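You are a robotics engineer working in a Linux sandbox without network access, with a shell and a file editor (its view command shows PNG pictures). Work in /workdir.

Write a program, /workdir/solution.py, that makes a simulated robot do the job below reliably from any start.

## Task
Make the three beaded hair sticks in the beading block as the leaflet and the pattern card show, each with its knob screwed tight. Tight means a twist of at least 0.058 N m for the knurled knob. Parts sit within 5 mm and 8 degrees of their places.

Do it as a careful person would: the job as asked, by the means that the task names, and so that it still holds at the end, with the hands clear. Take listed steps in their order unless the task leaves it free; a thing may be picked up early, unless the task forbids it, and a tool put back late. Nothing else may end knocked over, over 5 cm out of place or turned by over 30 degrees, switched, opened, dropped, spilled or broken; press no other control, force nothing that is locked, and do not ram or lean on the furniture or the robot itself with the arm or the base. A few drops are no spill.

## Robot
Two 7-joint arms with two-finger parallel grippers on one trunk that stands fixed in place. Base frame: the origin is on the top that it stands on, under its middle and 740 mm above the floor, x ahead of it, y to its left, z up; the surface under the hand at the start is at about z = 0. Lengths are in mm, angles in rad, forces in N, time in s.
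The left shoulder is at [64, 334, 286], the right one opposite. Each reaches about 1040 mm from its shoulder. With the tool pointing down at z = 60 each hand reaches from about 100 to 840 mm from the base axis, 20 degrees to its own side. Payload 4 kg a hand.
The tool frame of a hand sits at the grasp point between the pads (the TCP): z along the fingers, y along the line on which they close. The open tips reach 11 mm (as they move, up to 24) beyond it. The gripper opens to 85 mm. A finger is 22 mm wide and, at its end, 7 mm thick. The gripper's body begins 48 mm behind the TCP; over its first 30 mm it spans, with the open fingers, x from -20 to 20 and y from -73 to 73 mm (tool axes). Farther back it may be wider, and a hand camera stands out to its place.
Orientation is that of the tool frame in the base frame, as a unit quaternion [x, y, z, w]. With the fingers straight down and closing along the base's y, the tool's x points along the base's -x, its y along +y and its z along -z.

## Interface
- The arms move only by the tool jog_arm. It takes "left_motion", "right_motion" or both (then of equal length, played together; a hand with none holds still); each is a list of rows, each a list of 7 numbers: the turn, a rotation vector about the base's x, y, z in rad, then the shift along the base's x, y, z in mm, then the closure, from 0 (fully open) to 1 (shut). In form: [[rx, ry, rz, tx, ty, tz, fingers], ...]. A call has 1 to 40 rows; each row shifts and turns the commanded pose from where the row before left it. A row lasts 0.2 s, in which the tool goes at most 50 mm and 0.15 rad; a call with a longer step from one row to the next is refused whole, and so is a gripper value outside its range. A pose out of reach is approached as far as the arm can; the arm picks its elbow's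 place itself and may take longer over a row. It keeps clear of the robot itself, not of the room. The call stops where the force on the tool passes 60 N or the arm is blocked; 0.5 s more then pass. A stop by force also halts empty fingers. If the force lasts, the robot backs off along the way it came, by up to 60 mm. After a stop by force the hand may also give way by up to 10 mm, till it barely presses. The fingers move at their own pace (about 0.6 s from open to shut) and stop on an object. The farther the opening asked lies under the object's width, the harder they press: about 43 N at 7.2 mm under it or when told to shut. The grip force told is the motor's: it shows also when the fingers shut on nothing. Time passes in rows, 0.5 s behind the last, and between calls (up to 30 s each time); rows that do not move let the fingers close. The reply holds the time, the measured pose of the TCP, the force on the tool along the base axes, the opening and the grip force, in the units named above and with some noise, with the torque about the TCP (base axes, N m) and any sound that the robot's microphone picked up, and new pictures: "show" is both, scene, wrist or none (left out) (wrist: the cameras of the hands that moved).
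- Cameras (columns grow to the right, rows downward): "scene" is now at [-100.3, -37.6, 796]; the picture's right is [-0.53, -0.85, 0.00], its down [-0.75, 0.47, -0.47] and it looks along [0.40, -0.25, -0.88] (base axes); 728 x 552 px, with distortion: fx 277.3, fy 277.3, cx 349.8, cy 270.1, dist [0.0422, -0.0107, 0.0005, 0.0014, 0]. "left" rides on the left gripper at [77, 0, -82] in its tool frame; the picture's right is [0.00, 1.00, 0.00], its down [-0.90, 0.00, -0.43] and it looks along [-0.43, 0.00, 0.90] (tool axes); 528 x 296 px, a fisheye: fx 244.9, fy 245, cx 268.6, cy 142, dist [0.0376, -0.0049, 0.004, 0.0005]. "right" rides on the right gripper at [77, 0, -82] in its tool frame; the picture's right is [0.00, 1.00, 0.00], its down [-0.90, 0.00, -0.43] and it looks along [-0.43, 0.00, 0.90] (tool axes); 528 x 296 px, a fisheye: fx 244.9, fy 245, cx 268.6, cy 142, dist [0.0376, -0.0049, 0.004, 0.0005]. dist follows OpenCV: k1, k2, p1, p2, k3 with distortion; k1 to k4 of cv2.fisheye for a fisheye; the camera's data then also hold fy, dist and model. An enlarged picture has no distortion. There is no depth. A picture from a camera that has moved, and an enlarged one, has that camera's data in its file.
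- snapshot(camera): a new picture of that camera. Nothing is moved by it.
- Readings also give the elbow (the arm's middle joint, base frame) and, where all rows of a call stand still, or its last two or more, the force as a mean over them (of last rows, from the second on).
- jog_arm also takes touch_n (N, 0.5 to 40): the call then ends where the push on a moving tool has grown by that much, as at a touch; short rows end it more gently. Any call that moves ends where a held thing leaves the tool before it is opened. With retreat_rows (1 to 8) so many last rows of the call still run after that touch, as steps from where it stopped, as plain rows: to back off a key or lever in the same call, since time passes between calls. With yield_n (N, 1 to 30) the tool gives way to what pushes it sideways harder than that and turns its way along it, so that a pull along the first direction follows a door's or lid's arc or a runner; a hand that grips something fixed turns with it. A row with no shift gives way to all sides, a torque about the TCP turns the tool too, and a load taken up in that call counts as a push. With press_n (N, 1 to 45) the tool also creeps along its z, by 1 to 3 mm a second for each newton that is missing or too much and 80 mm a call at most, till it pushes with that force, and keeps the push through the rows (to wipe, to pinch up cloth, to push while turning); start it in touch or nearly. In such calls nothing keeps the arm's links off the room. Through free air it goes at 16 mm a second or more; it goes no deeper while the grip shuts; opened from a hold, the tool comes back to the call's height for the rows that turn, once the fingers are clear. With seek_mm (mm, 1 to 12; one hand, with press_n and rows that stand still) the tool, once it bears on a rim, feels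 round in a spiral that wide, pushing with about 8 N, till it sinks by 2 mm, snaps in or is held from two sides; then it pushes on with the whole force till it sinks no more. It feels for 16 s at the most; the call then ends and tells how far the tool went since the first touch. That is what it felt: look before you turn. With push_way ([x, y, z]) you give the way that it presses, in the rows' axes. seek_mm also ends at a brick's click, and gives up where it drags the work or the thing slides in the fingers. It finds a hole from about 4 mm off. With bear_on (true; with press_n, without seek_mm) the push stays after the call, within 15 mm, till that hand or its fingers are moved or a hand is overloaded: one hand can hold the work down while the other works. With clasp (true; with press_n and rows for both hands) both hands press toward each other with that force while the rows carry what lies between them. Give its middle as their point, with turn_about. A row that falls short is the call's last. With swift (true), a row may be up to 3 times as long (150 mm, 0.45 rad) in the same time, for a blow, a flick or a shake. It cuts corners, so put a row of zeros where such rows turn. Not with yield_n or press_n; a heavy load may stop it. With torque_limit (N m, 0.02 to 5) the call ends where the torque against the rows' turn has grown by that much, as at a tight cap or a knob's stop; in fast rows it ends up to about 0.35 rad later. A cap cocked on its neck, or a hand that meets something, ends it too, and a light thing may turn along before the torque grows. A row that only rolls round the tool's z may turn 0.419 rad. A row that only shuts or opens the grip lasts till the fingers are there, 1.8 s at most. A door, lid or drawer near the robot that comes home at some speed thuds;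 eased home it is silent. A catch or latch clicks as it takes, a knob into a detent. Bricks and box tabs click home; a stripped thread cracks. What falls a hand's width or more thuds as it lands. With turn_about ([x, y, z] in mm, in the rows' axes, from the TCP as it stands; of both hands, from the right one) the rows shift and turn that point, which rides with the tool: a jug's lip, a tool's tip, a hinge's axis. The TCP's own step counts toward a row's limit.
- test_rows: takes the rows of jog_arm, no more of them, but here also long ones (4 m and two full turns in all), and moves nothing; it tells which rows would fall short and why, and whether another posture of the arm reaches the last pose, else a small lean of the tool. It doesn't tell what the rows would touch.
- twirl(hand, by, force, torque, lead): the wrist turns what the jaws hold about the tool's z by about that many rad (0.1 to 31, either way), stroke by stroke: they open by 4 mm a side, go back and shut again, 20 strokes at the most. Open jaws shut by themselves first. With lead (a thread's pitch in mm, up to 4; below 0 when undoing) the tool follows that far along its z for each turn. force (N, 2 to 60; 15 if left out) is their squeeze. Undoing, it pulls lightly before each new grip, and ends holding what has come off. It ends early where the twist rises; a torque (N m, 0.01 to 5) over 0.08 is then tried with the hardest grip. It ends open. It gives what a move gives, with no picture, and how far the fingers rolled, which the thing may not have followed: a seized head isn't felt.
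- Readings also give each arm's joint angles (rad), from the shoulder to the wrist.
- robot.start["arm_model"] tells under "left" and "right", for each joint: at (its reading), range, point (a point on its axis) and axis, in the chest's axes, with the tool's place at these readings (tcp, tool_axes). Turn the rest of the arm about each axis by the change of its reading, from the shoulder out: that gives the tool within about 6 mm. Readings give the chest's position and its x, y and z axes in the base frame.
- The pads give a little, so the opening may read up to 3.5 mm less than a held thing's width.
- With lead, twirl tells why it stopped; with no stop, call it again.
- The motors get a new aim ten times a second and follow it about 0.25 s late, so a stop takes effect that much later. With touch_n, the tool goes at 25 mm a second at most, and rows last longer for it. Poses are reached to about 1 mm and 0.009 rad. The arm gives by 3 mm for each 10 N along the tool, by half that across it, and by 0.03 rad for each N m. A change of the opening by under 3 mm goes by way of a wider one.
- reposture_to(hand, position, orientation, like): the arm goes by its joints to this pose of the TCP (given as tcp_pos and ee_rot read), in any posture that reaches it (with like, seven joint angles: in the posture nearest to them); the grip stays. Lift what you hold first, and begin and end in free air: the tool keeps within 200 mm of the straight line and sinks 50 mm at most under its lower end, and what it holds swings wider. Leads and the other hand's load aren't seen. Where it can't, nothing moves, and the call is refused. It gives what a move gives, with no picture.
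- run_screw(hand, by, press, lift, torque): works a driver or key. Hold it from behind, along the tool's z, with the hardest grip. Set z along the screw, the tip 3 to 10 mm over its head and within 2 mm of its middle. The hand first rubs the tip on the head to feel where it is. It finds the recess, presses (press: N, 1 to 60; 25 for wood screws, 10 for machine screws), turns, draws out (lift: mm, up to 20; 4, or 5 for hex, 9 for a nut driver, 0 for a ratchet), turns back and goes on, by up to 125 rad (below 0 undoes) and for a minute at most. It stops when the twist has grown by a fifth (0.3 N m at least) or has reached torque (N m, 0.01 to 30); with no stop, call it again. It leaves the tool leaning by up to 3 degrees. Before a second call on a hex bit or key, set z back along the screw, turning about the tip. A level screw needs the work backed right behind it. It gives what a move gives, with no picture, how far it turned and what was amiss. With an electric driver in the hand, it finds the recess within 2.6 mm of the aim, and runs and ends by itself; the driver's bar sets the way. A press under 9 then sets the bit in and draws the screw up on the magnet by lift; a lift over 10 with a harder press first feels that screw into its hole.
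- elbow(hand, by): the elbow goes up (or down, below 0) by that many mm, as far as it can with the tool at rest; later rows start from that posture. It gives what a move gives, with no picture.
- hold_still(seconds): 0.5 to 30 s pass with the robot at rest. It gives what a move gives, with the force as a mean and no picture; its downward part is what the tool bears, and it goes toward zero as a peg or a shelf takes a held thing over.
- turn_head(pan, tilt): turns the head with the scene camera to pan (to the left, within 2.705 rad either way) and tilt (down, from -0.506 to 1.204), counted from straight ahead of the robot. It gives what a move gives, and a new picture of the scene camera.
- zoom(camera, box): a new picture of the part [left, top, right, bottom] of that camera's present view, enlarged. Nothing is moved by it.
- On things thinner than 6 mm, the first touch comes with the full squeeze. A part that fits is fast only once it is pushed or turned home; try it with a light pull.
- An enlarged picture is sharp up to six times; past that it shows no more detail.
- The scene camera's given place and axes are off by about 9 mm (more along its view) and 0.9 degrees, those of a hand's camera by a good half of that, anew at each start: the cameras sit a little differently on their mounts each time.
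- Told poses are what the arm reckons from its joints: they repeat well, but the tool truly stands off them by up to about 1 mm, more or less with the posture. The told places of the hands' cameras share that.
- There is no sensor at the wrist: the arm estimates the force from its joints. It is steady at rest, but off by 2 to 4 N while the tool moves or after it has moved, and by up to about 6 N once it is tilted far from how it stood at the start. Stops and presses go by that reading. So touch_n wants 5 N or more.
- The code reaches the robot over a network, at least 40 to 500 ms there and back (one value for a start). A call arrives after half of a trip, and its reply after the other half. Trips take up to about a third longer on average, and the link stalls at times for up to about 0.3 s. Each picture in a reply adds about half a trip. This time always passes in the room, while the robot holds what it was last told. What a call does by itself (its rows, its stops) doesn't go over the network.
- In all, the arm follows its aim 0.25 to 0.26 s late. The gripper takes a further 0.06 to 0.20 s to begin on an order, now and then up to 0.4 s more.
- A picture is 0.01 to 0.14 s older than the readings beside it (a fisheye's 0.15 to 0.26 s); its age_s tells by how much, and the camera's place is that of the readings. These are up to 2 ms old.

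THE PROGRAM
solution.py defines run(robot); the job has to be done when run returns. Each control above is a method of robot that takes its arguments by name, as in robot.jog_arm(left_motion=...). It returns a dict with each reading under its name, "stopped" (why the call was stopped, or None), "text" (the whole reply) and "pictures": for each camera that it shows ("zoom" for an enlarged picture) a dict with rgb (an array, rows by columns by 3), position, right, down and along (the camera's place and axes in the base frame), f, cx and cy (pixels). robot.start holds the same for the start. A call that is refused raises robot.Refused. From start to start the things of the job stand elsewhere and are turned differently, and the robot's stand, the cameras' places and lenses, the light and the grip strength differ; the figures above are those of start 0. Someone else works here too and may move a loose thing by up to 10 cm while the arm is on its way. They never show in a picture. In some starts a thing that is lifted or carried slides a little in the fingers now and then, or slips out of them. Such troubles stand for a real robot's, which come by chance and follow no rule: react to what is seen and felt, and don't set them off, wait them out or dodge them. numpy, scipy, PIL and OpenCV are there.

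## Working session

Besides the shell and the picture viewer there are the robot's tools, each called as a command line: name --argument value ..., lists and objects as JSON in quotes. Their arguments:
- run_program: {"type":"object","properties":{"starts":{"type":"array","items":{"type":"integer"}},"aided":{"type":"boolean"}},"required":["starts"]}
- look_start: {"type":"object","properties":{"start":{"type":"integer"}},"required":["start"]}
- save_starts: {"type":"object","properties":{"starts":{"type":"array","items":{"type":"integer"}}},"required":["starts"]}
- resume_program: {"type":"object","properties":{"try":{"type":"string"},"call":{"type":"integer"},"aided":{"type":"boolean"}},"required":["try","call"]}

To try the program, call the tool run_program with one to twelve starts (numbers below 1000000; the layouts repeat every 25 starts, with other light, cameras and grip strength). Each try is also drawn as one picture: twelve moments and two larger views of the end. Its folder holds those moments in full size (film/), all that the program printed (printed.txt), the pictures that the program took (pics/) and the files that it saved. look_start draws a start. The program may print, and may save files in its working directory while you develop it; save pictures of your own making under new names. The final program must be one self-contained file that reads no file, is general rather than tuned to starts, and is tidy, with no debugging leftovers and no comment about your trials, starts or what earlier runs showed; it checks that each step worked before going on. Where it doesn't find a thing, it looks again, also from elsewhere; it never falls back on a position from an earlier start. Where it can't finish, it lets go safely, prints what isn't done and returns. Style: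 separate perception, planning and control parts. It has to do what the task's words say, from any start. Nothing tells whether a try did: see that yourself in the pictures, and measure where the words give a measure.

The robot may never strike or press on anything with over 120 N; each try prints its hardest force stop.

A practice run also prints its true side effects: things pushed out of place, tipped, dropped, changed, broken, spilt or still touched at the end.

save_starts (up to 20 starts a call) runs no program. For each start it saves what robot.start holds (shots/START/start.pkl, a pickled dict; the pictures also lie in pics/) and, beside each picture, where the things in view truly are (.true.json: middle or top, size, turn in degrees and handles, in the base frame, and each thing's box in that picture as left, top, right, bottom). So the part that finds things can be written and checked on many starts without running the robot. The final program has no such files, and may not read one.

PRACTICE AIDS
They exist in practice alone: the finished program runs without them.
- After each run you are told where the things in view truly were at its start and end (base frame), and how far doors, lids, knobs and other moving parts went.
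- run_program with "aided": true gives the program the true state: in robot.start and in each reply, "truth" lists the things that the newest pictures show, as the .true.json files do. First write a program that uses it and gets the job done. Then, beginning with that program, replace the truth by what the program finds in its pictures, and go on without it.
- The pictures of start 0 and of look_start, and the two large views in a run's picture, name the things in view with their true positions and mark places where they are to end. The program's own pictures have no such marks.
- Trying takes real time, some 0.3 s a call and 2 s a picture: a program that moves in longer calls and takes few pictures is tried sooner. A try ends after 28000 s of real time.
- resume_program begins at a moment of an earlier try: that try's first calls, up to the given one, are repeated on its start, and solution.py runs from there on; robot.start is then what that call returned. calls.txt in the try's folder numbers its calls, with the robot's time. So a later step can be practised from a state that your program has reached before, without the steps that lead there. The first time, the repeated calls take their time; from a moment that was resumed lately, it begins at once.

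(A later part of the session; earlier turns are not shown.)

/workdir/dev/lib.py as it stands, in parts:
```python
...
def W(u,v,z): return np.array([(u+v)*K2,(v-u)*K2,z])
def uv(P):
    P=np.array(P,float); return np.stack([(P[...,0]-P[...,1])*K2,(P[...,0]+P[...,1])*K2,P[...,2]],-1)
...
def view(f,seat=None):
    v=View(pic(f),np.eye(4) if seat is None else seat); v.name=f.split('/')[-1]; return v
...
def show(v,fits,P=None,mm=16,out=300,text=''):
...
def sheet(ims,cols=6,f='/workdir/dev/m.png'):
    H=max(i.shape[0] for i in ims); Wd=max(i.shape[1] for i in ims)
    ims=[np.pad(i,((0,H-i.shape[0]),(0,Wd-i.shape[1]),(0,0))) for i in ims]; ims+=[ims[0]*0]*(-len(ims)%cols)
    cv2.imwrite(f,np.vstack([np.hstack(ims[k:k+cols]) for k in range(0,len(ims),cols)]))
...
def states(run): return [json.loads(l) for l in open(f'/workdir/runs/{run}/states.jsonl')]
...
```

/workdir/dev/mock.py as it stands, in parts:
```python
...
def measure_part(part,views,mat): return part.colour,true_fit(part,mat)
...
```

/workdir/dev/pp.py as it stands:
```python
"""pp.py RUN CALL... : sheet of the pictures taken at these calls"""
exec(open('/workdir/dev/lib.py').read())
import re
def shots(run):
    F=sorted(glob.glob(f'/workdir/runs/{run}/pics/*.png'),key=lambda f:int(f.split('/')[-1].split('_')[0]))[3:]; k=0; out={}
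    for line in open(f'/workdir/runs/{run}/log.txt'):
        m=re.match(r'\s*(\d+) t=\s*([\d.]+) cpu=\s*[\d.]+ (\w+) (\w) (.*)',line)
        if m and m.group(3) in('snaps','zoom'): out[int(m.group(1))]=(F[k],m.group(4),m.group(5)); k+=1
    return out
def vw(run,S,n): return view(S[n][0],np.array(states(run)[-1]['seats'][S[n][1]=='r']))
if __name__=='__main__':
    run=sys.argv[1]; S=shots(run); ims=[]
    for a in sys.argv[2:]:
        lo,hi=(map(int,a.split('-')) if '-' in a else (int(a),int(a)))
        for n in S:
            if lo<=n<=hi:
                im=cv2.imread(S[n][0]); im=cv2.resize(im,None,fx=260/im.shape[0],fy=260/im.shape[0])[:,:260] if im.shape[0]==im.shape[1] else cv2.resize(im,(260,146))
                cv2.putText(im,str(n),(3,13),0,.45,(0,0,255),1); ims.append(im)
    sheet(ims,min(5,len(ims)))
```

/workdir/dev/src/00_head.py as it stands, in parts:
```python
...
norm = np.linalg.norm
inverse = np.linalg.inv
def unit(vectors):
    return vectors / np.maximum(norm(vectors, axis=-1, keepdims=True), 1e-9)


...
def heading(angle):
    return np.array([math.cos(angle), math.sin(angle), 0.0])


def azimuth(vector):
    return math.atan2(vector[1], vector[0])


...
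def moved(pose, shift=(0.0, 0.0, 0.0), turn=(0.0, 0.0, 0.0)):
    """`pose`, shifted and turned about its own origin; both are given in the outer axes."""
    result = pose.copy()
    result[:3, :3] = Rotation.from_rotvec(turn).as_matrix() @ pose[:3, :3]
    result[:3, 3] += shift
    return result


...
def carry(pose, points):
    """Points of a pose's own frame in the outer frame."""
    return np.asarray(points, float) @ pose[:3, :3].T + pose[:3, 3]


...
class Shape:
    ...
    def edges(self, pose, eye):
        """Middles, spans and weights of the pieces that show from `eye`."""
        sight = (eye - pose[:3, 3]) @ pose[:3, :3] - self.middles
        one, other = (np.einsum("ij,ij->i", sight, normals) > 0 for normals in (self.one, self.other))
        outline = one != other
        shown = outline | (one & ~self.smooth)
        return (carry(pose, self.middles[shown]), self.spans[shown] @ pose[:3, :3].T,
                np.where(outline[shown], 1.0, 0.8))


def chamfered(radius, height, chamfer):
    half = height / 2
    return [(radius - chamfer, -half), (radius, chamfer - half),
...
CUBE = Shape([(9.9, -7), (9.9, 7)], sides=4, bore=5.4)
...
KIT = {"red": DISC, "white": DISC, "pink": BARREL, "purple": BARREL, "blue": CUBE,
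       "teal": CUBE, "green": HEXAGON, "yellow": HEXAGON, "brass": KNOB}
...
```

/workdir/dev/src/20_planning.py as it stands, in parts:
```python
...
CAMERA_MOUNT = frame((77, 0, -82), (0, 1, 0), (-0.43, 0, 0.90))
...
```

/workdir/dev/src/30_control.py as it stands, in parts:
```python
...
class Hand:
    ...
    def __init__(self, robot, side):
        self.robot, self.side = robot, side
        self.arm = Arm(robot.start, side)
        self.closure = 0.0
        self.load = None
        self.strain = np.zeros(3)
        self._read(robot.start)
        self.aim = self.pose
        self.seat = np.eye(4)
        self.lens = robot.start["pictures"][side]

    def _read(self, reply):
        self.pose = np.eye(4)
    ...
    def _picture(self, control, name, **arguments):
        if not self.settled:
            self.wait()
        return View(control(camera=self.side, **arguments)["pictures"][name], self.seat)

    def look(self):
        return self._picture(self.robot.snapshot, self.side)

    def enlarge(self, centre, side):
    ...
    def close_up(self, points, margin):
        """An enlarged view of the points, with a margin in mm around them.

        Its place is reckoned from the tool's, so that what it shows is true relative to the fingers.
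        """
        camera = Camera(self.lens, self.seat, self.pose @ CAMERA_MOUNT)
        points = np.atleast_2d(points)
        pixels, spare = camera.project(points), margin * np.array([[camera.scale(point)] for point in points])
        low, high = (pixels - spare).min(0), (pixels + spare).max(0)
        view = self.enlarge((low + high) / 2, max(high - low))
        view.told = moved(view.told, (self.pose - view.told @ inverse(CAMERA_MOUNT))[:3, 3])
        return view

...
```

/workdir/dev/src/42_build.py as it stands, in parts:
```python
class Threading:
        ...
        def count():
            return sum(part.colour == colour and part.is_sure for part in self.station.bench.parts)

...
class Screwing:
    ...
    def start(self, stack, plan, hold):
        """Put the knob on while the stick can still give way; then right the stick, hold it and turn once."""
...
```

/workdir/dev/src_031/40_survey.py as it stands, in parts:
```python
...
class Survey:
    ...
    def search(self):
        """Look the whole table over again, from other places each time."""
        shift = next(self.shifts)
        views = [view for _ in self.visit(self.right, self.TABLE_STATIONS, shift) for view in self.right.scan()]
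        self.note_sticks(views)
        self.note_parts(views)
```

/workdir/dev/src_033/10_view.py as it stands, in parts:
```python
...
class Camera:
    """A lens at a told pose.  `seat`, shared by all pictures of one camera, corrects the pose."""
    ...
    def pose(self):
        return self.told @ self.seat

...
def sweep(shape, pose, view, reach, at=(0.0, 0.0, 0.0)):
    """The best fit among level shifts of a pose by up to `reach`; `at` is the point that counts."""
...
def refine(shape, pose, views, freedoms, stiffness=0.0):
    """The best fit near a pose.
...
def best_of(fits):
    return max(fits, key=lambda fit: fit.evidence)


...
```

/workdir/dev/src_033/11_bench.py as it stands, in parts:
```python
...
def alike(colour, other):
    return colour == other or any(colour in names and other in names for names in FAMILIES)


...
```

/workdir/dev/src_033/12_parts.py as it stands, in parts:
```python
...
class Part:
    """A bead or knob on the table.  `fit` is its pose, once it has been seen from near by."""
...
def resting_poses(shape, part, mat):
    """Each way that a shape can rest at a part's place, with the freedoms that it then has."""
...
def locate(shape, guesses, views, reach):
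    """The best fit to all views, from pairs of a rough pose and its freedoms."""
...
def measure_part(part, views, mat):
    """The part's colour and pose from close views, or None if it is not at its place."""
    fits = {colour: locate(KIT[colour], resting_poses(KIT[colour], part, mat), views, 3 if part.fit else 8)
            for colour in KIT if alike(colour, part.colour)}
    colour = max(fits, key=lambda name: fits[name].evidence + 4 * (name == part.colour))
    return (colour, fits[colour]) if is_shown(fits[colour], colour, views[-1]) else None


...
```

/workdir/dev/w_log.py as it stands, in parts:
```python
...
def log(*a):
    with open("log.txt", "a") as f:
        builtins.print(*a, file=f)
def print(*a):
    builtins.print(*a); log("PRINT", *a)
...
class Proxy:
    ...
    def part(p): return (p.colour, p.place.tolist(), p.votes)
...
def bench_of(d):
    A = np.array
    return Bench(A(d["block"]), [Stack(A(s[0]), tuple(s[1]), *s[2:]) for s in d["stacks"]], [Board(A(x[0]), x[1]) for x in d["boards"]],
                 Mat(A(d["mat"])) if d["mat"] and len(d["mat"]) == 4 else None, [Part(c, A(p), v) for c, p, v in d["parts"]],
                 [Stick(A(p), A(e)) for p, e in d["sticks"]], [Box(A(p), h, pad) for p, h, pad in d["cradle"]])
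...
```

```bash
cd /workdir; cat > dev/t_cube2.py <<'EOF'
exec(open('/workdir/dev/pp.py').read().split("if __name__")[0])
ims=[]
for run,call,col in (('026_start1',328,'blue'),('030_start9',165,'teal'),('032_start4',244,'purple')):
    S=shots(run); b=bench_of(states(run)[0]); L=open(f'/workdir/runs/{run}/log.txt').read().split('\n')
    i=next(k for k,l in enumerate(L) if re.match(rf'\s*{call} t=',l))
    for l in L[i-10:i+14]:
        if 'measure_part' in l or 'PRINT' in l: print(run,l[:220])
    P=[float(x) for x in re.search(r"array\(\[(.*?)\]\)",L[i+1]).group(1).split(',')]
    calls=[n for n in S if call-6<=n<=call+6 and 'examine' in S[n][2]]
    V=[vw(run,S,n) for n in calls]; p=Part(col,W(*P))
    for k in range(1,len(V)+1):
        c,f=measure_part(p,V[:k],b.mat); p.fit,p.place=f,f.place
        print('  ',calls[k-1],round(f.quality,2),round(f.evidence,1),uv(f.place),f.pose[:3,2]); ims.append(show(V[k-1],[f],text=str(calls[k-1]),out=220))
sheet(ims,6)
EOF
python dev/t_cube2.py
```

```text
026_start1       * measure_part ('blue', array([339.7,  52.9,   7. ]), ('blue', 'q=0.75 at=[341.1  51.9   7. ] axis=[0.42, 0.91, 0.0]'), 'TRUE cube bead [340.8  52.3   7. ] tilt 0 yaw 17.0')
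026_start1       * measure_part ('blue', array([341.1,  51.9,   7. ]), ('blue', 'q=0.79 at=[341.1  51.7   7. ] axis=[0.0, 0.0, 1.0]'), 'TRUE cube bead [340.8  52.3   7. ] tilt 0 yaw 17.0')
   328 0.75 48.5 [341.42  52.22   7.  ] [0.41 0.91 0.  ]
   334 0.8 97.6 [341.37  52.2    7.  ] [0. 0. 1.]
030_start9       * measure_part ('teal', array([397.6, -88.7,   7. ]), ('teal', 'q=0.74 at=[399.2 -89.8   7. ] axis=[0.0, 0.0, 1.0]'), 'TRUE cube bead [400.2 -90.5   7. ] tilt 0 yaw 125.0')
030_start9       * measure_part ('teal', array([399.2, -89.8,   7. ]), ('teal', 'q=0.48 at=[400.2 -90.1   7. ] axis=[0.99, -0.13, 0.0]'), 'TRUE cube bead [400.2 -90.5   7. ] tilt 0 yaw 125.0')
   159 0.74 49.9 [399.61 -89.     7.  ] [0. 0. 1.]
   165 0.71 94.4 [399.91 -89.01   7.  ] [0. 0. 1.]Traceback (most recent call last):
  File "/workdir/dev/t_cube2.py", line 4, in <module>
    S=shots(run); b=bench_of(states(run)[0]); L=open(f'/workdir/runs/{run}/log.txt').read().split('\n')
                             ~~~~~~^^^^^
  File "<string>", line 47, in states
FileNotFoundError: [Errno 2] No such file or directory: '/workdir/runs/032_start4/states.jsonl'
```

View /workdir/dev/m.png

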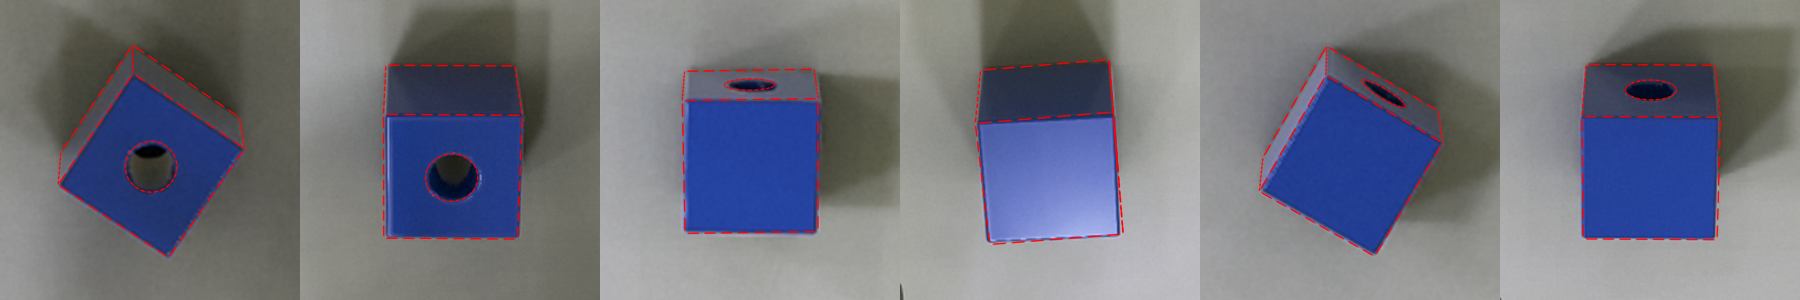

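```bash
cd /workdir; cp -r dev/src dev/src_035; python - <<'EOF'
import re
def sub(f,a,b):
    s=open('dev/src/'+f).read(); assert s.count(a)==1,(f,a,s.count(a)); open('dev/src/'+f,'w').write(s.replace(a,b))
sub('30_control.py','''        self.lens = robot.start["pictures"][side]
''','''        self.lens = robot.start["pictures"][side]
        self.mounts = [inverse(self.pose) @ Camera(self.lens, self.seat).told]
''')
sub('30_control.py','''        return self._picture(self.robot.snapshot, self.side)
''','''        view = self._picture(self.robot.snapshot, self.side)
        self.mounts.append(inverse(self.pose) @ view.told)
        return view
''')
sub('30_control.py','''        camera = Camera(self.lens, self.seat, self.pose @ CAMERA_MOUNT)
        points = np.atleast_2d(points)
''','''        points, mount = np.atleast_2d(points), np.mean(self.mounts, axis=0)
        camera = Camera(self.lens, self.seat, self.pose @ mount)
''')
sub('30_control.py','view.told @ inverse(CAMERA_MOUNT))','view.told @ inverse(mount))')
sub('12_parts.py','''    fits = {colour: locate(KIT[colour], resting_poses(KIT[colour], part, mat), views, 3 if part.fit else 8)
            for colour in KIT if alike(colour, part.colour)}
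''','''    def fit_as(shape):
        """All views together tell the most, unless they disagree; then the last one counts."""
        guesses, reach = list(resting_poses(shape, part, mat)), 4 if part.fit else 10
        joint = locate(shape, guesses, views, reach)
        last = locate(shape, guesses, views[-1:], reach) if len(views) > 1 else joint
        return last if last.quality > joint.quality + 0.15 else joint

    fits = {colour: fit_as(KIT[colour]) for colour in KIT if alike(colour, part.colour)}
''')
EOF
cat > dev/t_pairs.py <<'EOF'
exec(open('/workdir/dev/pp.py').read().split("if __name__")[0])
from collections import Counter
rng=np.random.default_rng(1); C=Counter(); runs=sorted(os.path.dirname(f).split('/')[-1] for f in glob.glob('/workdir/runs/03*/states.jsonl')+glob.glob('/workdir/runs/026*/states.jsonl'))
for run in runs:
    try: S=shots(run)
    except Exception: continue
    b=bench_of(states(run)[0]); L=open(f'/workdir/runs/{run}/log.txt').read().split('\n'); E=[]
    for i,l in enumerate(L):
        m=re.search(r"measure_part \('(\w+)', array\(\[(.*?)\]\), \('(\w+)', 'q=([\d.]+) at=\[(.*?)\].*'TRUE (\w+) \w+ \[(.*?)\] tilt (\S+) ",l)
        if m: E.append((int(L[i-1].split()[0]) if L[i-1].split()[0].isdigit() else int(L[i-2].split()[0]) if L[i-2].split()[0].isdigit() else 0,m))
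    for (a,m),(c,m2) in zip(E,E[1:]):
        if not(a in S and c in S and c-a<9 and m.group(3)==m2.group(3)): continue
        tr=np.array([float(x) for x in m2.group(7).split()]); at=np.array([float(x) for x in m2.group(5).split()])
        if norm(tr-at)>8: continue
        T=float(m2.group(8)); T=min(T,180-T)
        if rng.random()>0.5 and T<5 and m2.group(6)!='cube': continue
        for off in (0,1.2,2.5):
            V=[vw(run,S,a),vw(run,S,c)]; V[0].told=moved(V[0].told,off*heading(rng.random()*7))
            p=Part(m.group(1),W(*[float(x) for x in m.group(2).split(',')])); r=measure_part(p,V[:1],b.mat)
            if r: p.colour,p.fit=r; p.place=p.fit.place; r=measure_part(p,V,b.mat)
            C[off,'n']+=1
            if not r: C[off,'none']+=1; print(run,c,off,'none'); continue
            t=math.degrees(math.acos(min(1,abs(r[1].pose[2,2])))); e=norm(uv(r[1].place)-tr)
            bad=abs(t-T)>12 or r[0]!=m2.group(3); C[off,'bad']+=bad; C[off,'far']+=e>2.5
            if bad or e>3.5: print(run,c,off,r[0],m2.group(6),round(t),T,round(e,1),round(r[1].quality,2))
print(sorted(C.items()))
EOF
(SRC=src_035 python dev/t_pairs.py > /tmp/p_old.txt 2>&1 &  python dev/t_pairs.py > /tmp/p_new.txt 2>&1; wait); tail -30 /tmp/p_old.txt; echo ======; tail -30 /tmp/p_new.txt
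```

```text
030_start2 381 1.2 teal cube 90 0.0 0.7 0.69
030_start2 381 2.5 teal cube 90 0.0 0.8 0.45
030_start9 165 2.5 teal cube 90 0.0 1.7 0.5
030_start9 185 1.2 teal cube 90 0.0 1.1 0.6
030_start9 185 2.5 teal cube 90 0.0 1.1 0.49
030_start9 341 2.5 blue cube 90 0.0 0.6 0.45
030_start9 398 2.5 teal cube 90 0.0 1.8 0.64
031_start38 319 2.5 blue cube 90 0.0 2.8 0.57
031_start40 166 2.5 teal cube 90 0.0 1.5 0.63
031_start40 427 2.5 teal cube 90 0.0 0.2 0.51
031_start41 166 2.5 teal cube 90 0.0 1.4 0.61
031_start41 300 2.5 blue cube 90 0.0 0.4 0.53
031_start41 375 2.5 teal cube 90 0.0 1.2 0.56
033_start11 168 2.5 teal cube 90 0.0 0.7 0.56
033_start11 450 2.5 blue cube 90 0.0 1.8 0.5
033_start7 502 2.5 teal cube 90 0.0 0.7 0.57
033_start8 167 2.5 teal cube 90 0.0 0.6 0.48
033_start8 187 2.5 teal cube 90 0.0 0.3 0.48
033_start8 214 2.5 teal cube 90 0.0 1.5 0.6
033_start8 446 2.5 blue cube 90 0.0 1.0 0.5
033_start8 566 1.2 teal cube 90 0.0 0.9 0.61
033_start8 566 2.5 teal cube 90 0.0 0.7 0.48
035_start28 166 1.2 teal cube 90 0.0 0.6 0.65
035_start28 166 2.5 teal cube 90 0.0 0.3 0.58
035_start29 166 2.5 teal cube 90 0.0 1.0 0.56
035_start30 343 2.5 blue cube 90 0.0 0.9 0.48
035_start31 166 2.5 teal cube 90 0.0 1.1 0.6
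035_start31 377 2.5 blue cube 90 0.0 1.0 0.49
035_start31 431 2.5 teal cube 90 0.0 0.9 0.55
[((0, 'bad'), 0), ((0, 'far'), np.int64(0)), ((0, 'n'), 203), ((1.2, 'bad'), 8), ((1.2, 'far'), np.int64(2)), ((1.2, 'n'), 203), ((2.5, 'bad'), 38), ((2.5, 'far'), np.int64(2)), ((2.5, 'n'), 203)]
======
026_start9 165 1.2 teal cube 90 0.0 1.5 0.77
026_start9 394 2.5 teal cube 90 0.0 1.7 0.83
030_start2 308 0 blue cube 90 0.0 1.8 0.81
030_start2 308 1.2 blue cube 90 0.0 1.9 0.81
030_start2 308 2.5 blue cube 90 0.0 1.3 0.8
030_start9 165 2.5 teal cube 90 0.0 1.5 0.8
031_start40 166 2.5 teal cube 90 0.0 1.4 0.84
033_start11 403 1.2 blue cube 90 0.0 0.6 0.82
035_start28 166 2.5 teal cube 90 0.0 0.4 0.89
035_start28 321 2.5 blue cube 90 0.0 0.9 0.79
035_start28 374 2.5 teal cube 90 0.0 0.8 0.86
035_start29 321 2.5 blue cube 90 0.0 0.9 0.81
[((0, 'bad'), 1), ((0, 'far'), np.int64(0)), ((0, 'n'), 203), ((1.2, 'bad'), 3), ((1.2, 'far'), np.int64(1)), ((1.2, 'n'), 203), ((2.5, 'bad'), 8), ((2.5, 'far'), np.int64(1)), ((2.5, 'n'), 203)]
```

```bash
cd /workdir; cat > dev/t_cube3.py <<'EOF'
exec(open('/workdir/dev/pp.py').read().split("if __name__")[0])
ims=[]
for run,call,col in (('026_start1',328,'blue'),('030_start2',308,'blue'),('026_start9',165,'teal'),('031_start40',166,'teal'),('035_start28',166,'teal'),('035_start29',321,'blue')):
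    S=shots(run); b=bench_of(states(run)[0]); L=open(f'/workdir/runs/{run}/log.txt').read().split('\n')
    i=next(k for k,l in enumerate(L) if re.match(rf'\s*{call} t=',l)); l=next(x for x in L[i:] if 'measure_part' in x)
    P=[float(x) for x in re.search(r"TRUE \w+ \w+ \[(.*?)\]",l).group(1).split()]
    v=vw(run,S,call); p=Part(col,W(*P)); rough=[]
    for pose,fr in resting_poses(CUBE,p,b.mat):
        s=sweep(CUBE,pose,v,4); rough.append((sweep(CUBE,s.pose,v,1).evidence,s.pose,fr))
    rough.sort(key=lambda e:-e[0]); print(run,call,P)
    fits=[refine(CUBE,po,[v],fr) for _,po,fr in rough[:8]]
    for (e,po,fr),f in zip(rough,fits): print('   ',round(e,1),round(po[2,2],2),round(math.degrees(azimuth(po[:3,0] if po[2,2]>.5 else po[:3,2]))%90),'->',round(f.evidence,1),round(f.quality,2),uv(f.place))
    up=[f for f in fits if f.pose[2,2]>.9]; ly=[f for f in fits if f.pose[2,2]<.9]
    ims+=[show(v,[best_of(x)],text=f'{run} {best_of(x).evidence:.0f}',out=260) for x in (up,ly) if x]
sheet(ims,6)
EOF
python dev/t_cube3.py
```

```text
026_start1 328 [340.8, 52.3, 7.0]
    25.9 1.0 69 -> 49.3 0.73 [341.45  52.28   7.  ]
    24.7 0.0 69 -> 48.6 0.75 [341.41  52.29   7.  ]
    24.3 1.0 57 -> 47.2 0.79 [341.42  52.24   7.  ]
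    24.1 0.0 59 -> 39.2 0.72 [341.39  52.3    7.  ]
    19.0 0.0 57 -> 48.1 0.75 [341.33  52.22   7.  ]
    13.7 0.0 70 -> 39.2 0.72 [341.41  52.31   7.  ]
    -0.3 1.0 80 -> 47.2 0.79 [341.41  52.25   7.  ]
    -2.7 1.0 46 -> 47.2 0.79 [341.41  52.25   7.  ]
030_start2 308 [502.8, -102.5, 7.0]
    39.8 0.0 48 -> 56.5 0.81 [ 502.11 -101.31    7.  ]
    29.4 1.0 46 -> 51.8 0.84 [ 501.96 -101.4     7.  ]
    27.8 1.0 57 -> 55.1 0.78 [ 502.09 -101.41    7.  ]
    23.3 0.0 46 -> 46.5 0.69 [ 502.13 -101.17    7.  ]
    22.8 0.0 59 -> 57.2 0.81 [ 501.74 -101.11    7.  ]
    22.3 0.0 57 -> 48.3 0.7 [ 501.72 -100.99    7.  ]
    7.0 0.0 36 -> 56.5 0.81 [ 502.1  -101.33    7.  ]
    6.9 1.0 34 -> 56.0 0.79 [ 501.74 -101.19    7.  ]
026_start9 165 [400.2, -90.5, 7.0]
    36.9 1.0 80 -> 51.3 0.82 [400.17 -89.     7.  ]
    29.8 0.0 80 -> 41.5 0.73 [400.14 -88.97   7.  ]
    29.1 0.0 82 -> 43.6 0.82 [400.16 -88.96   7.  ]
    7.4 1.0 0 -> 51.3 0.82 [400.16 -88.99   7.  ]
    6.9 0.0 0 -> 52.0 0.77 [400.16 -89.06   7.  ]
    4.9 0.0 70 -> 43.6 0.82 [400.16 -88.97   7.  ]
    2.4 1.0 69 -> 51.3 0.82 [400.16 -88.99   7.  ]
    -1.6 0.0 2 -> 41.5 0.73 [400.15 -88.97   7.  ]
031_start40 166 [448.3, -229.1, 7.0]
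    42.1 1.0 34 -> 58.2 0.89 [ 447.   -229.01    7.  ]
    41.7 0.0 34 -> 61.0 0.84 [ 446.92 -228.81    7.  ]
    35.8 0.0 36 -> 53.0 0.74 [ 446.97 -228.82    7.  ]
    22.5 1.0 46 -> 58.2 0.89 [ 447.01 -229.01    7.  ]
    22.2 0.0 46 -> 61.0 0.84 [ 446.92 -229.15    7.  ]
    15.0 0.0 48 -> 48.9 0.78 [ 447.01 -228.99    7.  ]
    8.2 1.0 23 -> 58.2 0.89 [ 447.01 -229.01    7.  ]
    7.9 0.0 25 -> 53.0 0.74 [ 447.   -228.83    7.  ]
035_start28 166 [773.6, -222.0, 7.0]
    47.5 1.0 23 -> 66.3 0.88 [ 773.63 -221.67    7.  ]
    43.4 0.0 25 -> 57.3 0.81 [ 773.64 -221.69    7.  ]
    41.4 0.0 23 -> 64.5 0.89 [ 773.66 -221.64    7.  ]
    11.0 0.0 13 -> 55.9 0.79 [ 773.47 -221.7     7.  ]
    10.9 1.0 11 -> 66.3 0.88 [ 773.64 -221.67    7.  ]
    10.7 0.0 11 -> 64.3 0.88 [ 773.63 -221.68    7.  ]
    9.7 1.0 34 -> 58.2 0.89 [ 773.63 -221.66    7.  ]
    9.0 0.0 34 -> 64.3 0.88 [ 773.65 -221.62    7.  ]
035_start29 321 [452.5, 38.2, 7.0]
    38.6 1.0 23 -> 54.2 0.85 [453.22  37.58   7.  ]
    33.1 0.0 25 -> 55.6 0.8 [453.19  37.61   7.  ]
    32.7 0.0 23 -> 44.9 0.77 [453.26  37.56   7.  ]
    16.3 1.0 34 -> 54.2 0.85 [453.22  37.57   7.  ]
    12.1 0.0 36 -> 16.8 0.42 [454.32  38.12   7.  ]
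    10.5 0.0 34 -> 50.0 0.74 [453.15  37.57   7.  ]
    3.7 0.0 13 -> 55.7 0.81 [453.19  37.58   7.  ]
    2.6 1.0 11 -> 58.4 0.81 [453.18  37.59   7.  ]
```

View /workdir/dev/m.png

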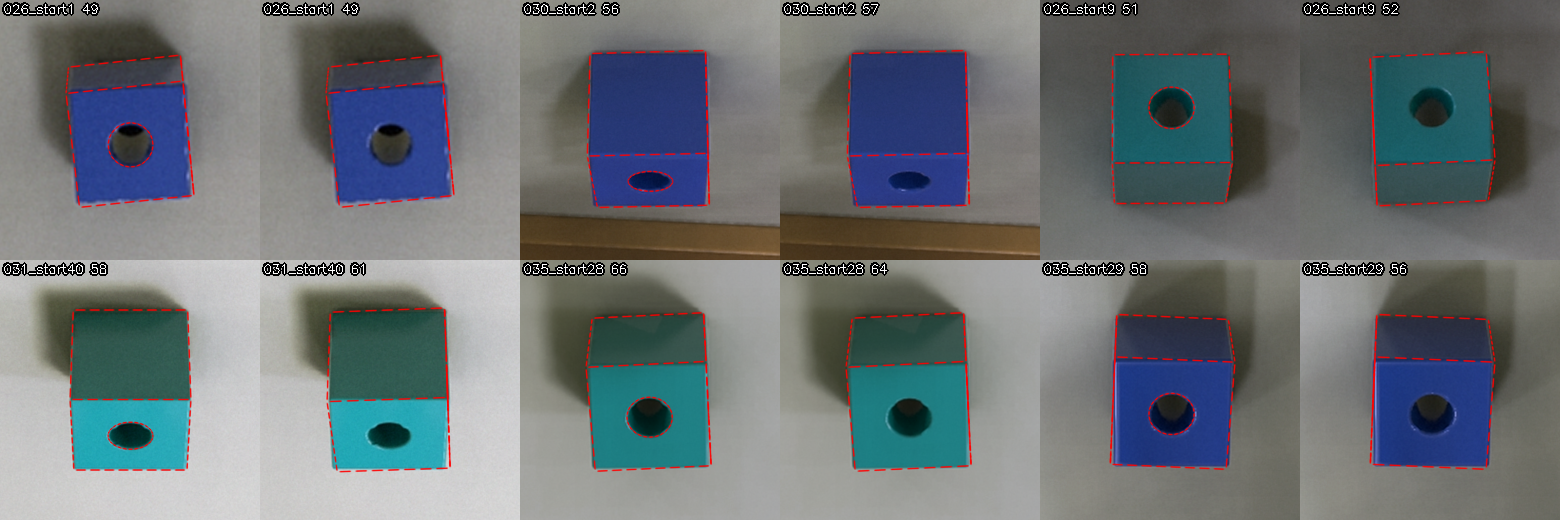

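```bash
cd /workdir; python - <<'EOF'
def sub(f,a,b):
    s=open('dev/src/'+f).read(); assert s.count(a)==1,(f,a,s.count(a)); open('dev/src/'+f,'w').write(s.replace(a,b))
sub('00_head.py','''        """Middles, spans and weights of the pieces that show from `eye`."""
        sight = (eye - pose[:3, 3]) @ pose[:3, :3] - self.middles
        one, other = (np.einsum("ij,ij->i", sight, normals) > 0 for normals in (self.one, self.other))
        outline = one != other
        shown = outline | (one & ~self.smooth)
        return (carry(pose, self.middles[shown]), self.spans[shown] @ pose[:3, :3].T,
                np.where(outline[shown], 1.0, 0.8))
''','''        """Middles, spans and weights of the pieces that show from `eye`.

        The inner edges of a face that is seen edge-on fall on the outline, and so count for little.
        """
        sight = unit((eye - pose[:3, 3]) @ pose[:3, :3] - self.middles)
        one, other = (np.einsum("ij,ij->i", sight, normals) for normals in (self.one, self.other))
        outline = (one > 0) != (other > 0)
        shown = outline | ((one > 0) & ~self.smooth)
        weights = np.where(outline, 1.0, 0.8 * np.minimum(np.minimum(one, other) / 0.15, 1))
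        return carry(pose, self.middles[shown]), self.spans[shown] @ pose[:3, :3].T, weights[shown]
''')
EOF
python dev/t_cube3.py | head -30 & python dev/t_pairs.py > /tmp/p_new.txt 2>&1; wait; tail /tmp/p_new.txt
```

```text
026_start1 328 [340.8, 52.3, 7.0]
    24.3 1.0 57 -> 47.2 0.79 [341.42  52.26   7.  ]
    24.1 0.0 59 -> 39.2 0.72 [341.4   52.31   7.  ]
    23.0 1.0 69 -> 47.2 0.79 [341.41  52.25   7.  ]
    19.0 0.0 57 -> 40.8 0.8 [341.41  52.3    7.  ]
    17.8 0.0 69 -> 40.8 0.8 [341.41  52.3    7.  ]
    12.1 0.0 70 -> 39.2 0.72 [341.4  52.3   7. ]
    0.8 1.0 80 -> 47.2 0.79 [341.41  52.24   7.  ]
    -0.7 1.0 46 -> 47.2 0.79 [341.41  52.25   7.  ]
030_start2 308 [502.8, -102.5, 7.0]
    30.8 0.0 48 -> 46.4 0.85 [ 501.94 -101.41    7.  ]
    27.3 1.0 46 -> 51.8 0.84 [ 501.93 -101.4     7.  ]
    25.8 1.0 57 -> 51.8 0.84 [ 501.94 -101.41    7.  ]
    21.2 0.0 46 -> 43.4 0.73 [ 501.95 -101.41    7.  ]
    19.7 0.0 59 -> 46.4 0.85 [ 501.95 -101.41    7.  ]
    19.6 0.0 57 -> 43.4 0.73 [ 501.96 -101.41    7.  ]
    7.0 0.0 36 -> 46.4 0.85 [ 501.93 -101.42    7.  ]
    6.9 1.0 34 -> 51.8 0.84 [ 501.93 -101.4     7.  ]
026_start9 165 [400.2, -90.5, 7.0]
    36.9 1.0 80 -> 51.3 0.82 [400.16 -89.     7.  ]
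    29.8 0.0 80 -> 41.5 0.73 [400.14 -88.96   7.  ]
    29.1 0.0 82 -> 43.6 0.82 [400.17 -88.97   7.  ]
    8.0 1.0 0 -> 51.3 0.82 [400.17 -88.99   7.  ]
    5.3 0.0 0 -> 43.6 0.82 [400.17 -88.98   7.  ]
    4.9 0.0 70 -> 43.6 0.82 [400.16 -88.97   7.  ]
    4.3 1.0 69 -> 51.3 0.82 [400.16 -88.99   7.  ]
    -1.0 0.0 2 -> 41.5 0.73 [400.15 -88.96   7.  ]
031_start40 166 [448.3, -229.1, 7.0]
    37.0 1.0 34 -> 58.2 0.89 [ 447.01 -229.01    7.  ]
    35.8 0.0 36 -> 48.9 0.78 [ 446.87 -228.97    7.  ]
[((0, 'bad'), 0), ((0, 'far'), np.int64(0)), ((0, 'n'), 203), ((1.2, 'bad'), 0), ((1.2, 'far'), np.int64(1)), ((1.2, 'n'), 203), ((2.5, 'bad'), 0), ((2.5, 'far'), np.int64(1)), ((2.5, 'n'), 203)]
```

```bash
cd /workdir; diff -r dev/src_035 dev/src | head -80; grep -n "PRINT\|search_parts" runs/035_start30/log.txt | grep PRINT | cut -c1-200; grep -n "measure_part ('brass'" runs/035_start30/log.txt | cut -c1-200 | tail -22; grep -n "measure_part.*None" runs/035_start31/log.txt | cut -c1-200
```

```text
diff -r dev/src_035/00_head.py dev/src/00_head.py
186,192c186,195
<         """Middles, spans and weights of the pieces that show from `eye`."""
<         sight = (eye - pose[:3, 3]) @ pose[:3, :3] - self.middles
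<         one, other = (np.einsum("ij,ij->i", sight, normals) > 0 for normals in (self.one, self.other))
<         outline = one != other
<         shown = outline | (one & ~self.smooth)
<         return (carry(pose, self.middles[shown]), self.spans[shown] @ pose[:3, :3].T,
<                 np.where(outline[shown], 1.0, 0.8))
---
>         """Middles, spans and weights of the pieces that show from `eye`.
> 
>         The inner edges of a face that is seen edge-on fall on the outline, and so count for little.
>         """
>         sight = unit((eye - pose[:3, 3]) @ pose[:3, :3] - self.middles)
>         one, other = (np.einsum("ij,ij->i", sight, normals) for normals in (self.one, self.other))
>         outline = (one > 0) != (other > 0)
>         shown = outline | ((one > 0) & ~self.smooth)
>         weights = np.where(outline, 1.0, 0.8 * np.minimum(np.minimum(one, other) / 0.15, 1))
>         return carry(pose, self.middles[shown]), self.spans[shown] @ pose[:3, :3].T, weights[shown]
diff -r dev/src_035/12_parts.py dev/src/12_parts.py
132,133c132,139
<     fits = {colour: locate(KIT[colour], resting_poses(KIT[colour], part, mat), views, 3 if part.fit else 8)
<             for colour in KIT if alike(colour, part.colour)}
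---
>     def fit_as(shape):
>         """All views together tell the most, unless they disagree; then the last one counts."""
>         guesses, reach = list(resting_poses(shape, part, mat)), 4 if part.fit else 10
>         joint = locate(shape, guesses, views, reach)
>         last = locate(shape, guesses, views[-1:], reach) if len(views) > 1 else joint
>         return last if last.quality > joint.quality + 0.15 else joint
> 
>     fits = {colour: fit_as(KIT[colour]) for colour in KIT if alike(colour, part.colour)}
diff -r dev/src_035/30_control.py dev/src/30_control.py
24a25
>         self.mounts = [inverse(self.pose) @ Camera(self.lens, self.seat).told]
175c176,178
<         return self._picture(self.robot.snapshot, self.side)
---
>         view = self._picture(self.robot.snapshot, self.side)
>         self.mounts.append(inverse(self.pose) @ view.told)
>         return view
188,189c191,192
<         camera = Camera(self.lens, self.seat, self.pose @ CAMERA_MOUNT)
<         points = np.atleast_2d(points)
---
>         points, mount = np.atleast_2d(points), np.mean(self.mounts, axis=0)
>         camera = Camera(self.lens, self.seat, self.pose @ mount)
193c196
<         view.told = moved(view.told, (self.pose - view.told @ inverse(CAMERA_MOUNT))[:3, 3])
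---
>         view.told = moved(view.told, (self.pose - view.told @ inverse(mount))[:3, 3])
361:PRINT trying again: the fingers did not shut on what they went for
372:PRINT trying again: the yellow part is not where it was
747:PRINT trying again: the right hand was stopped: stopped in row 1 (right hand): the held thing left the tool; the commanded pose is now the measured one
917:PRINT trying again: the right hand was stopped: stopped (right hand): the held thing left the tool; the commanded pose is now the measured one
931:PRINT trying again: the brass part is not where it was
942:PRINT trying again: the brass part is not where it was
953:PRINT trying again: the brass part is not where it was
1084:PRINT stick 1 is done
1085:PRINT stick 2 is done
1086:PRINT stick 3 is done
701:      * measure_part ('brass', array([ 801.5, -248.2,    7.1]), ('brass', 'q=0.67 at=[ 801.1 -249.3    7.5] axis=[0.0, 0.0, 1.0]'), 'TRUE knurled knob [ 801.2 -249.6    8. ] tilt 0 yaw -121.0')
708:      * measure_part ('brass', array([ 801.1, -249.3,    7.5]), ('brass', 'q=0.71 at=[ 801.1 -249.2    7.5] axis=[0.0, 0.0, 1.0]'), 'TRUE knurled knob [ 801.2 -249.6    8. ] tilt 0 yaw -121.0')
805:      * measure_part ('brass', array([630.4,  36.1,   7.1]), ('brass', 'q=0.68 at=[630.1  35.3   7.5] axis=[0.0, 0.0, 1.0]'), 'TRUE knurled knob [563.6  50.2   8. ] tilt 0 yaw 103.0')
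812:      * measure_part ('brass', array([630.1,  35.3,   7.5]), ('brass', 'q=0.69 at=[630.1  35.    7.5] axis=[0.0, 0.0, 1.0]'), 'TRUE knurled knob [563.6  50.2   8. ] tilt 0 yaw 103.0')
888:      * measure_part ('brass', array([563.7,  51.4,   7.1]), ('brass', 'q=0.67 at=[563.2  50.2   7.5] axis=[0.0, 0.0, 1.0]'), 'TRUE knurled knob [563.6  50.2   8. ] tilt 0 yaw 103.0')
895:      * measure_part ('brass', array([563.2,  50.2,   7.5]), ('brass', 'q=0.67 at=[563.3  50.    7.5] axis=[0.0, 0.0, 1.0]'), 'TRUE knurled knob [563.6  50.2   8. ] tilt 0 yaw 103.0')
926:      * measure_part ('brass', array([ 282.4, -301.3,    7.1]), None, 'TRUE knurled knob [ 499.2 -226.3    7. ] tilt 88 yaw 152.0')
937:      * measure_part ('brass', array([ 220.5, -395.8,    7. ]), None, 'TRUE knurled knob [ 499.2 -226.3    7. ] tilt 88 yaw 152.0')
948:      * measure_part ('brass', array([ 142.8, -410.6,    7. ]), None, 'TRUE knurled knob [ 499.2 -226.3    7. ] tilt 88 yaw 152.0')
981:      * measure_part ('brass', array([ 501.1, -226.1,    7.1]), ('brass', 'q=0.82 at=[ 499.7 -226.8    7. ] axis=[0.42, 0.91, 0.0]'), 'TRUE knurled knob [ 499.2 -226.3    7. ] tilt 88 yaw 152.0')
989:      * measure_part ('brass', array([ 499.7, -226.8,    7. ]), ('brass', 'q=0.76 at=[ 499.5 -226.6    7. ] axis=[0.42, 0.91, 0.0]'), 'TRUE knurled knob [ 499.2 -226.3    7. ] tilt 88 yaw 152.0')
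1008:      * measure_part ('brass', array([750.6,  60.8,  16.7]), ('brass', 'q=0.73 at=[755.2  57.8   7.5] axis=[0.0, 0.0, 1.0]'), 'TRUE knurled knob [754.5  57.3   8. ] tilt 0 yaw 104.0')
1015:      * measure_part ('brass', array([755.2,  57.8,   7.5]), ('brass', 'q=0.74 at=[755.   57.7   7.5] axis=[0.0, 0.0, 1.0]'), 'TRUE knurled knob [754.5  57.3   8. ] tilt 0 yaw 104.0')
335:      * measure_part ('white', array([470.3,  69.8,   4.5]), None, 'TRUE disc bead [538.1  41.7   5. ] tilt 0 yaw -168.0')
347:      * measure_part ('white', array([ 379.2, -292.1,    9.3]), None, 'TRUE cube bead [ 446.9 -168.3    7. ] tilt 0 yaw 63.0')
```

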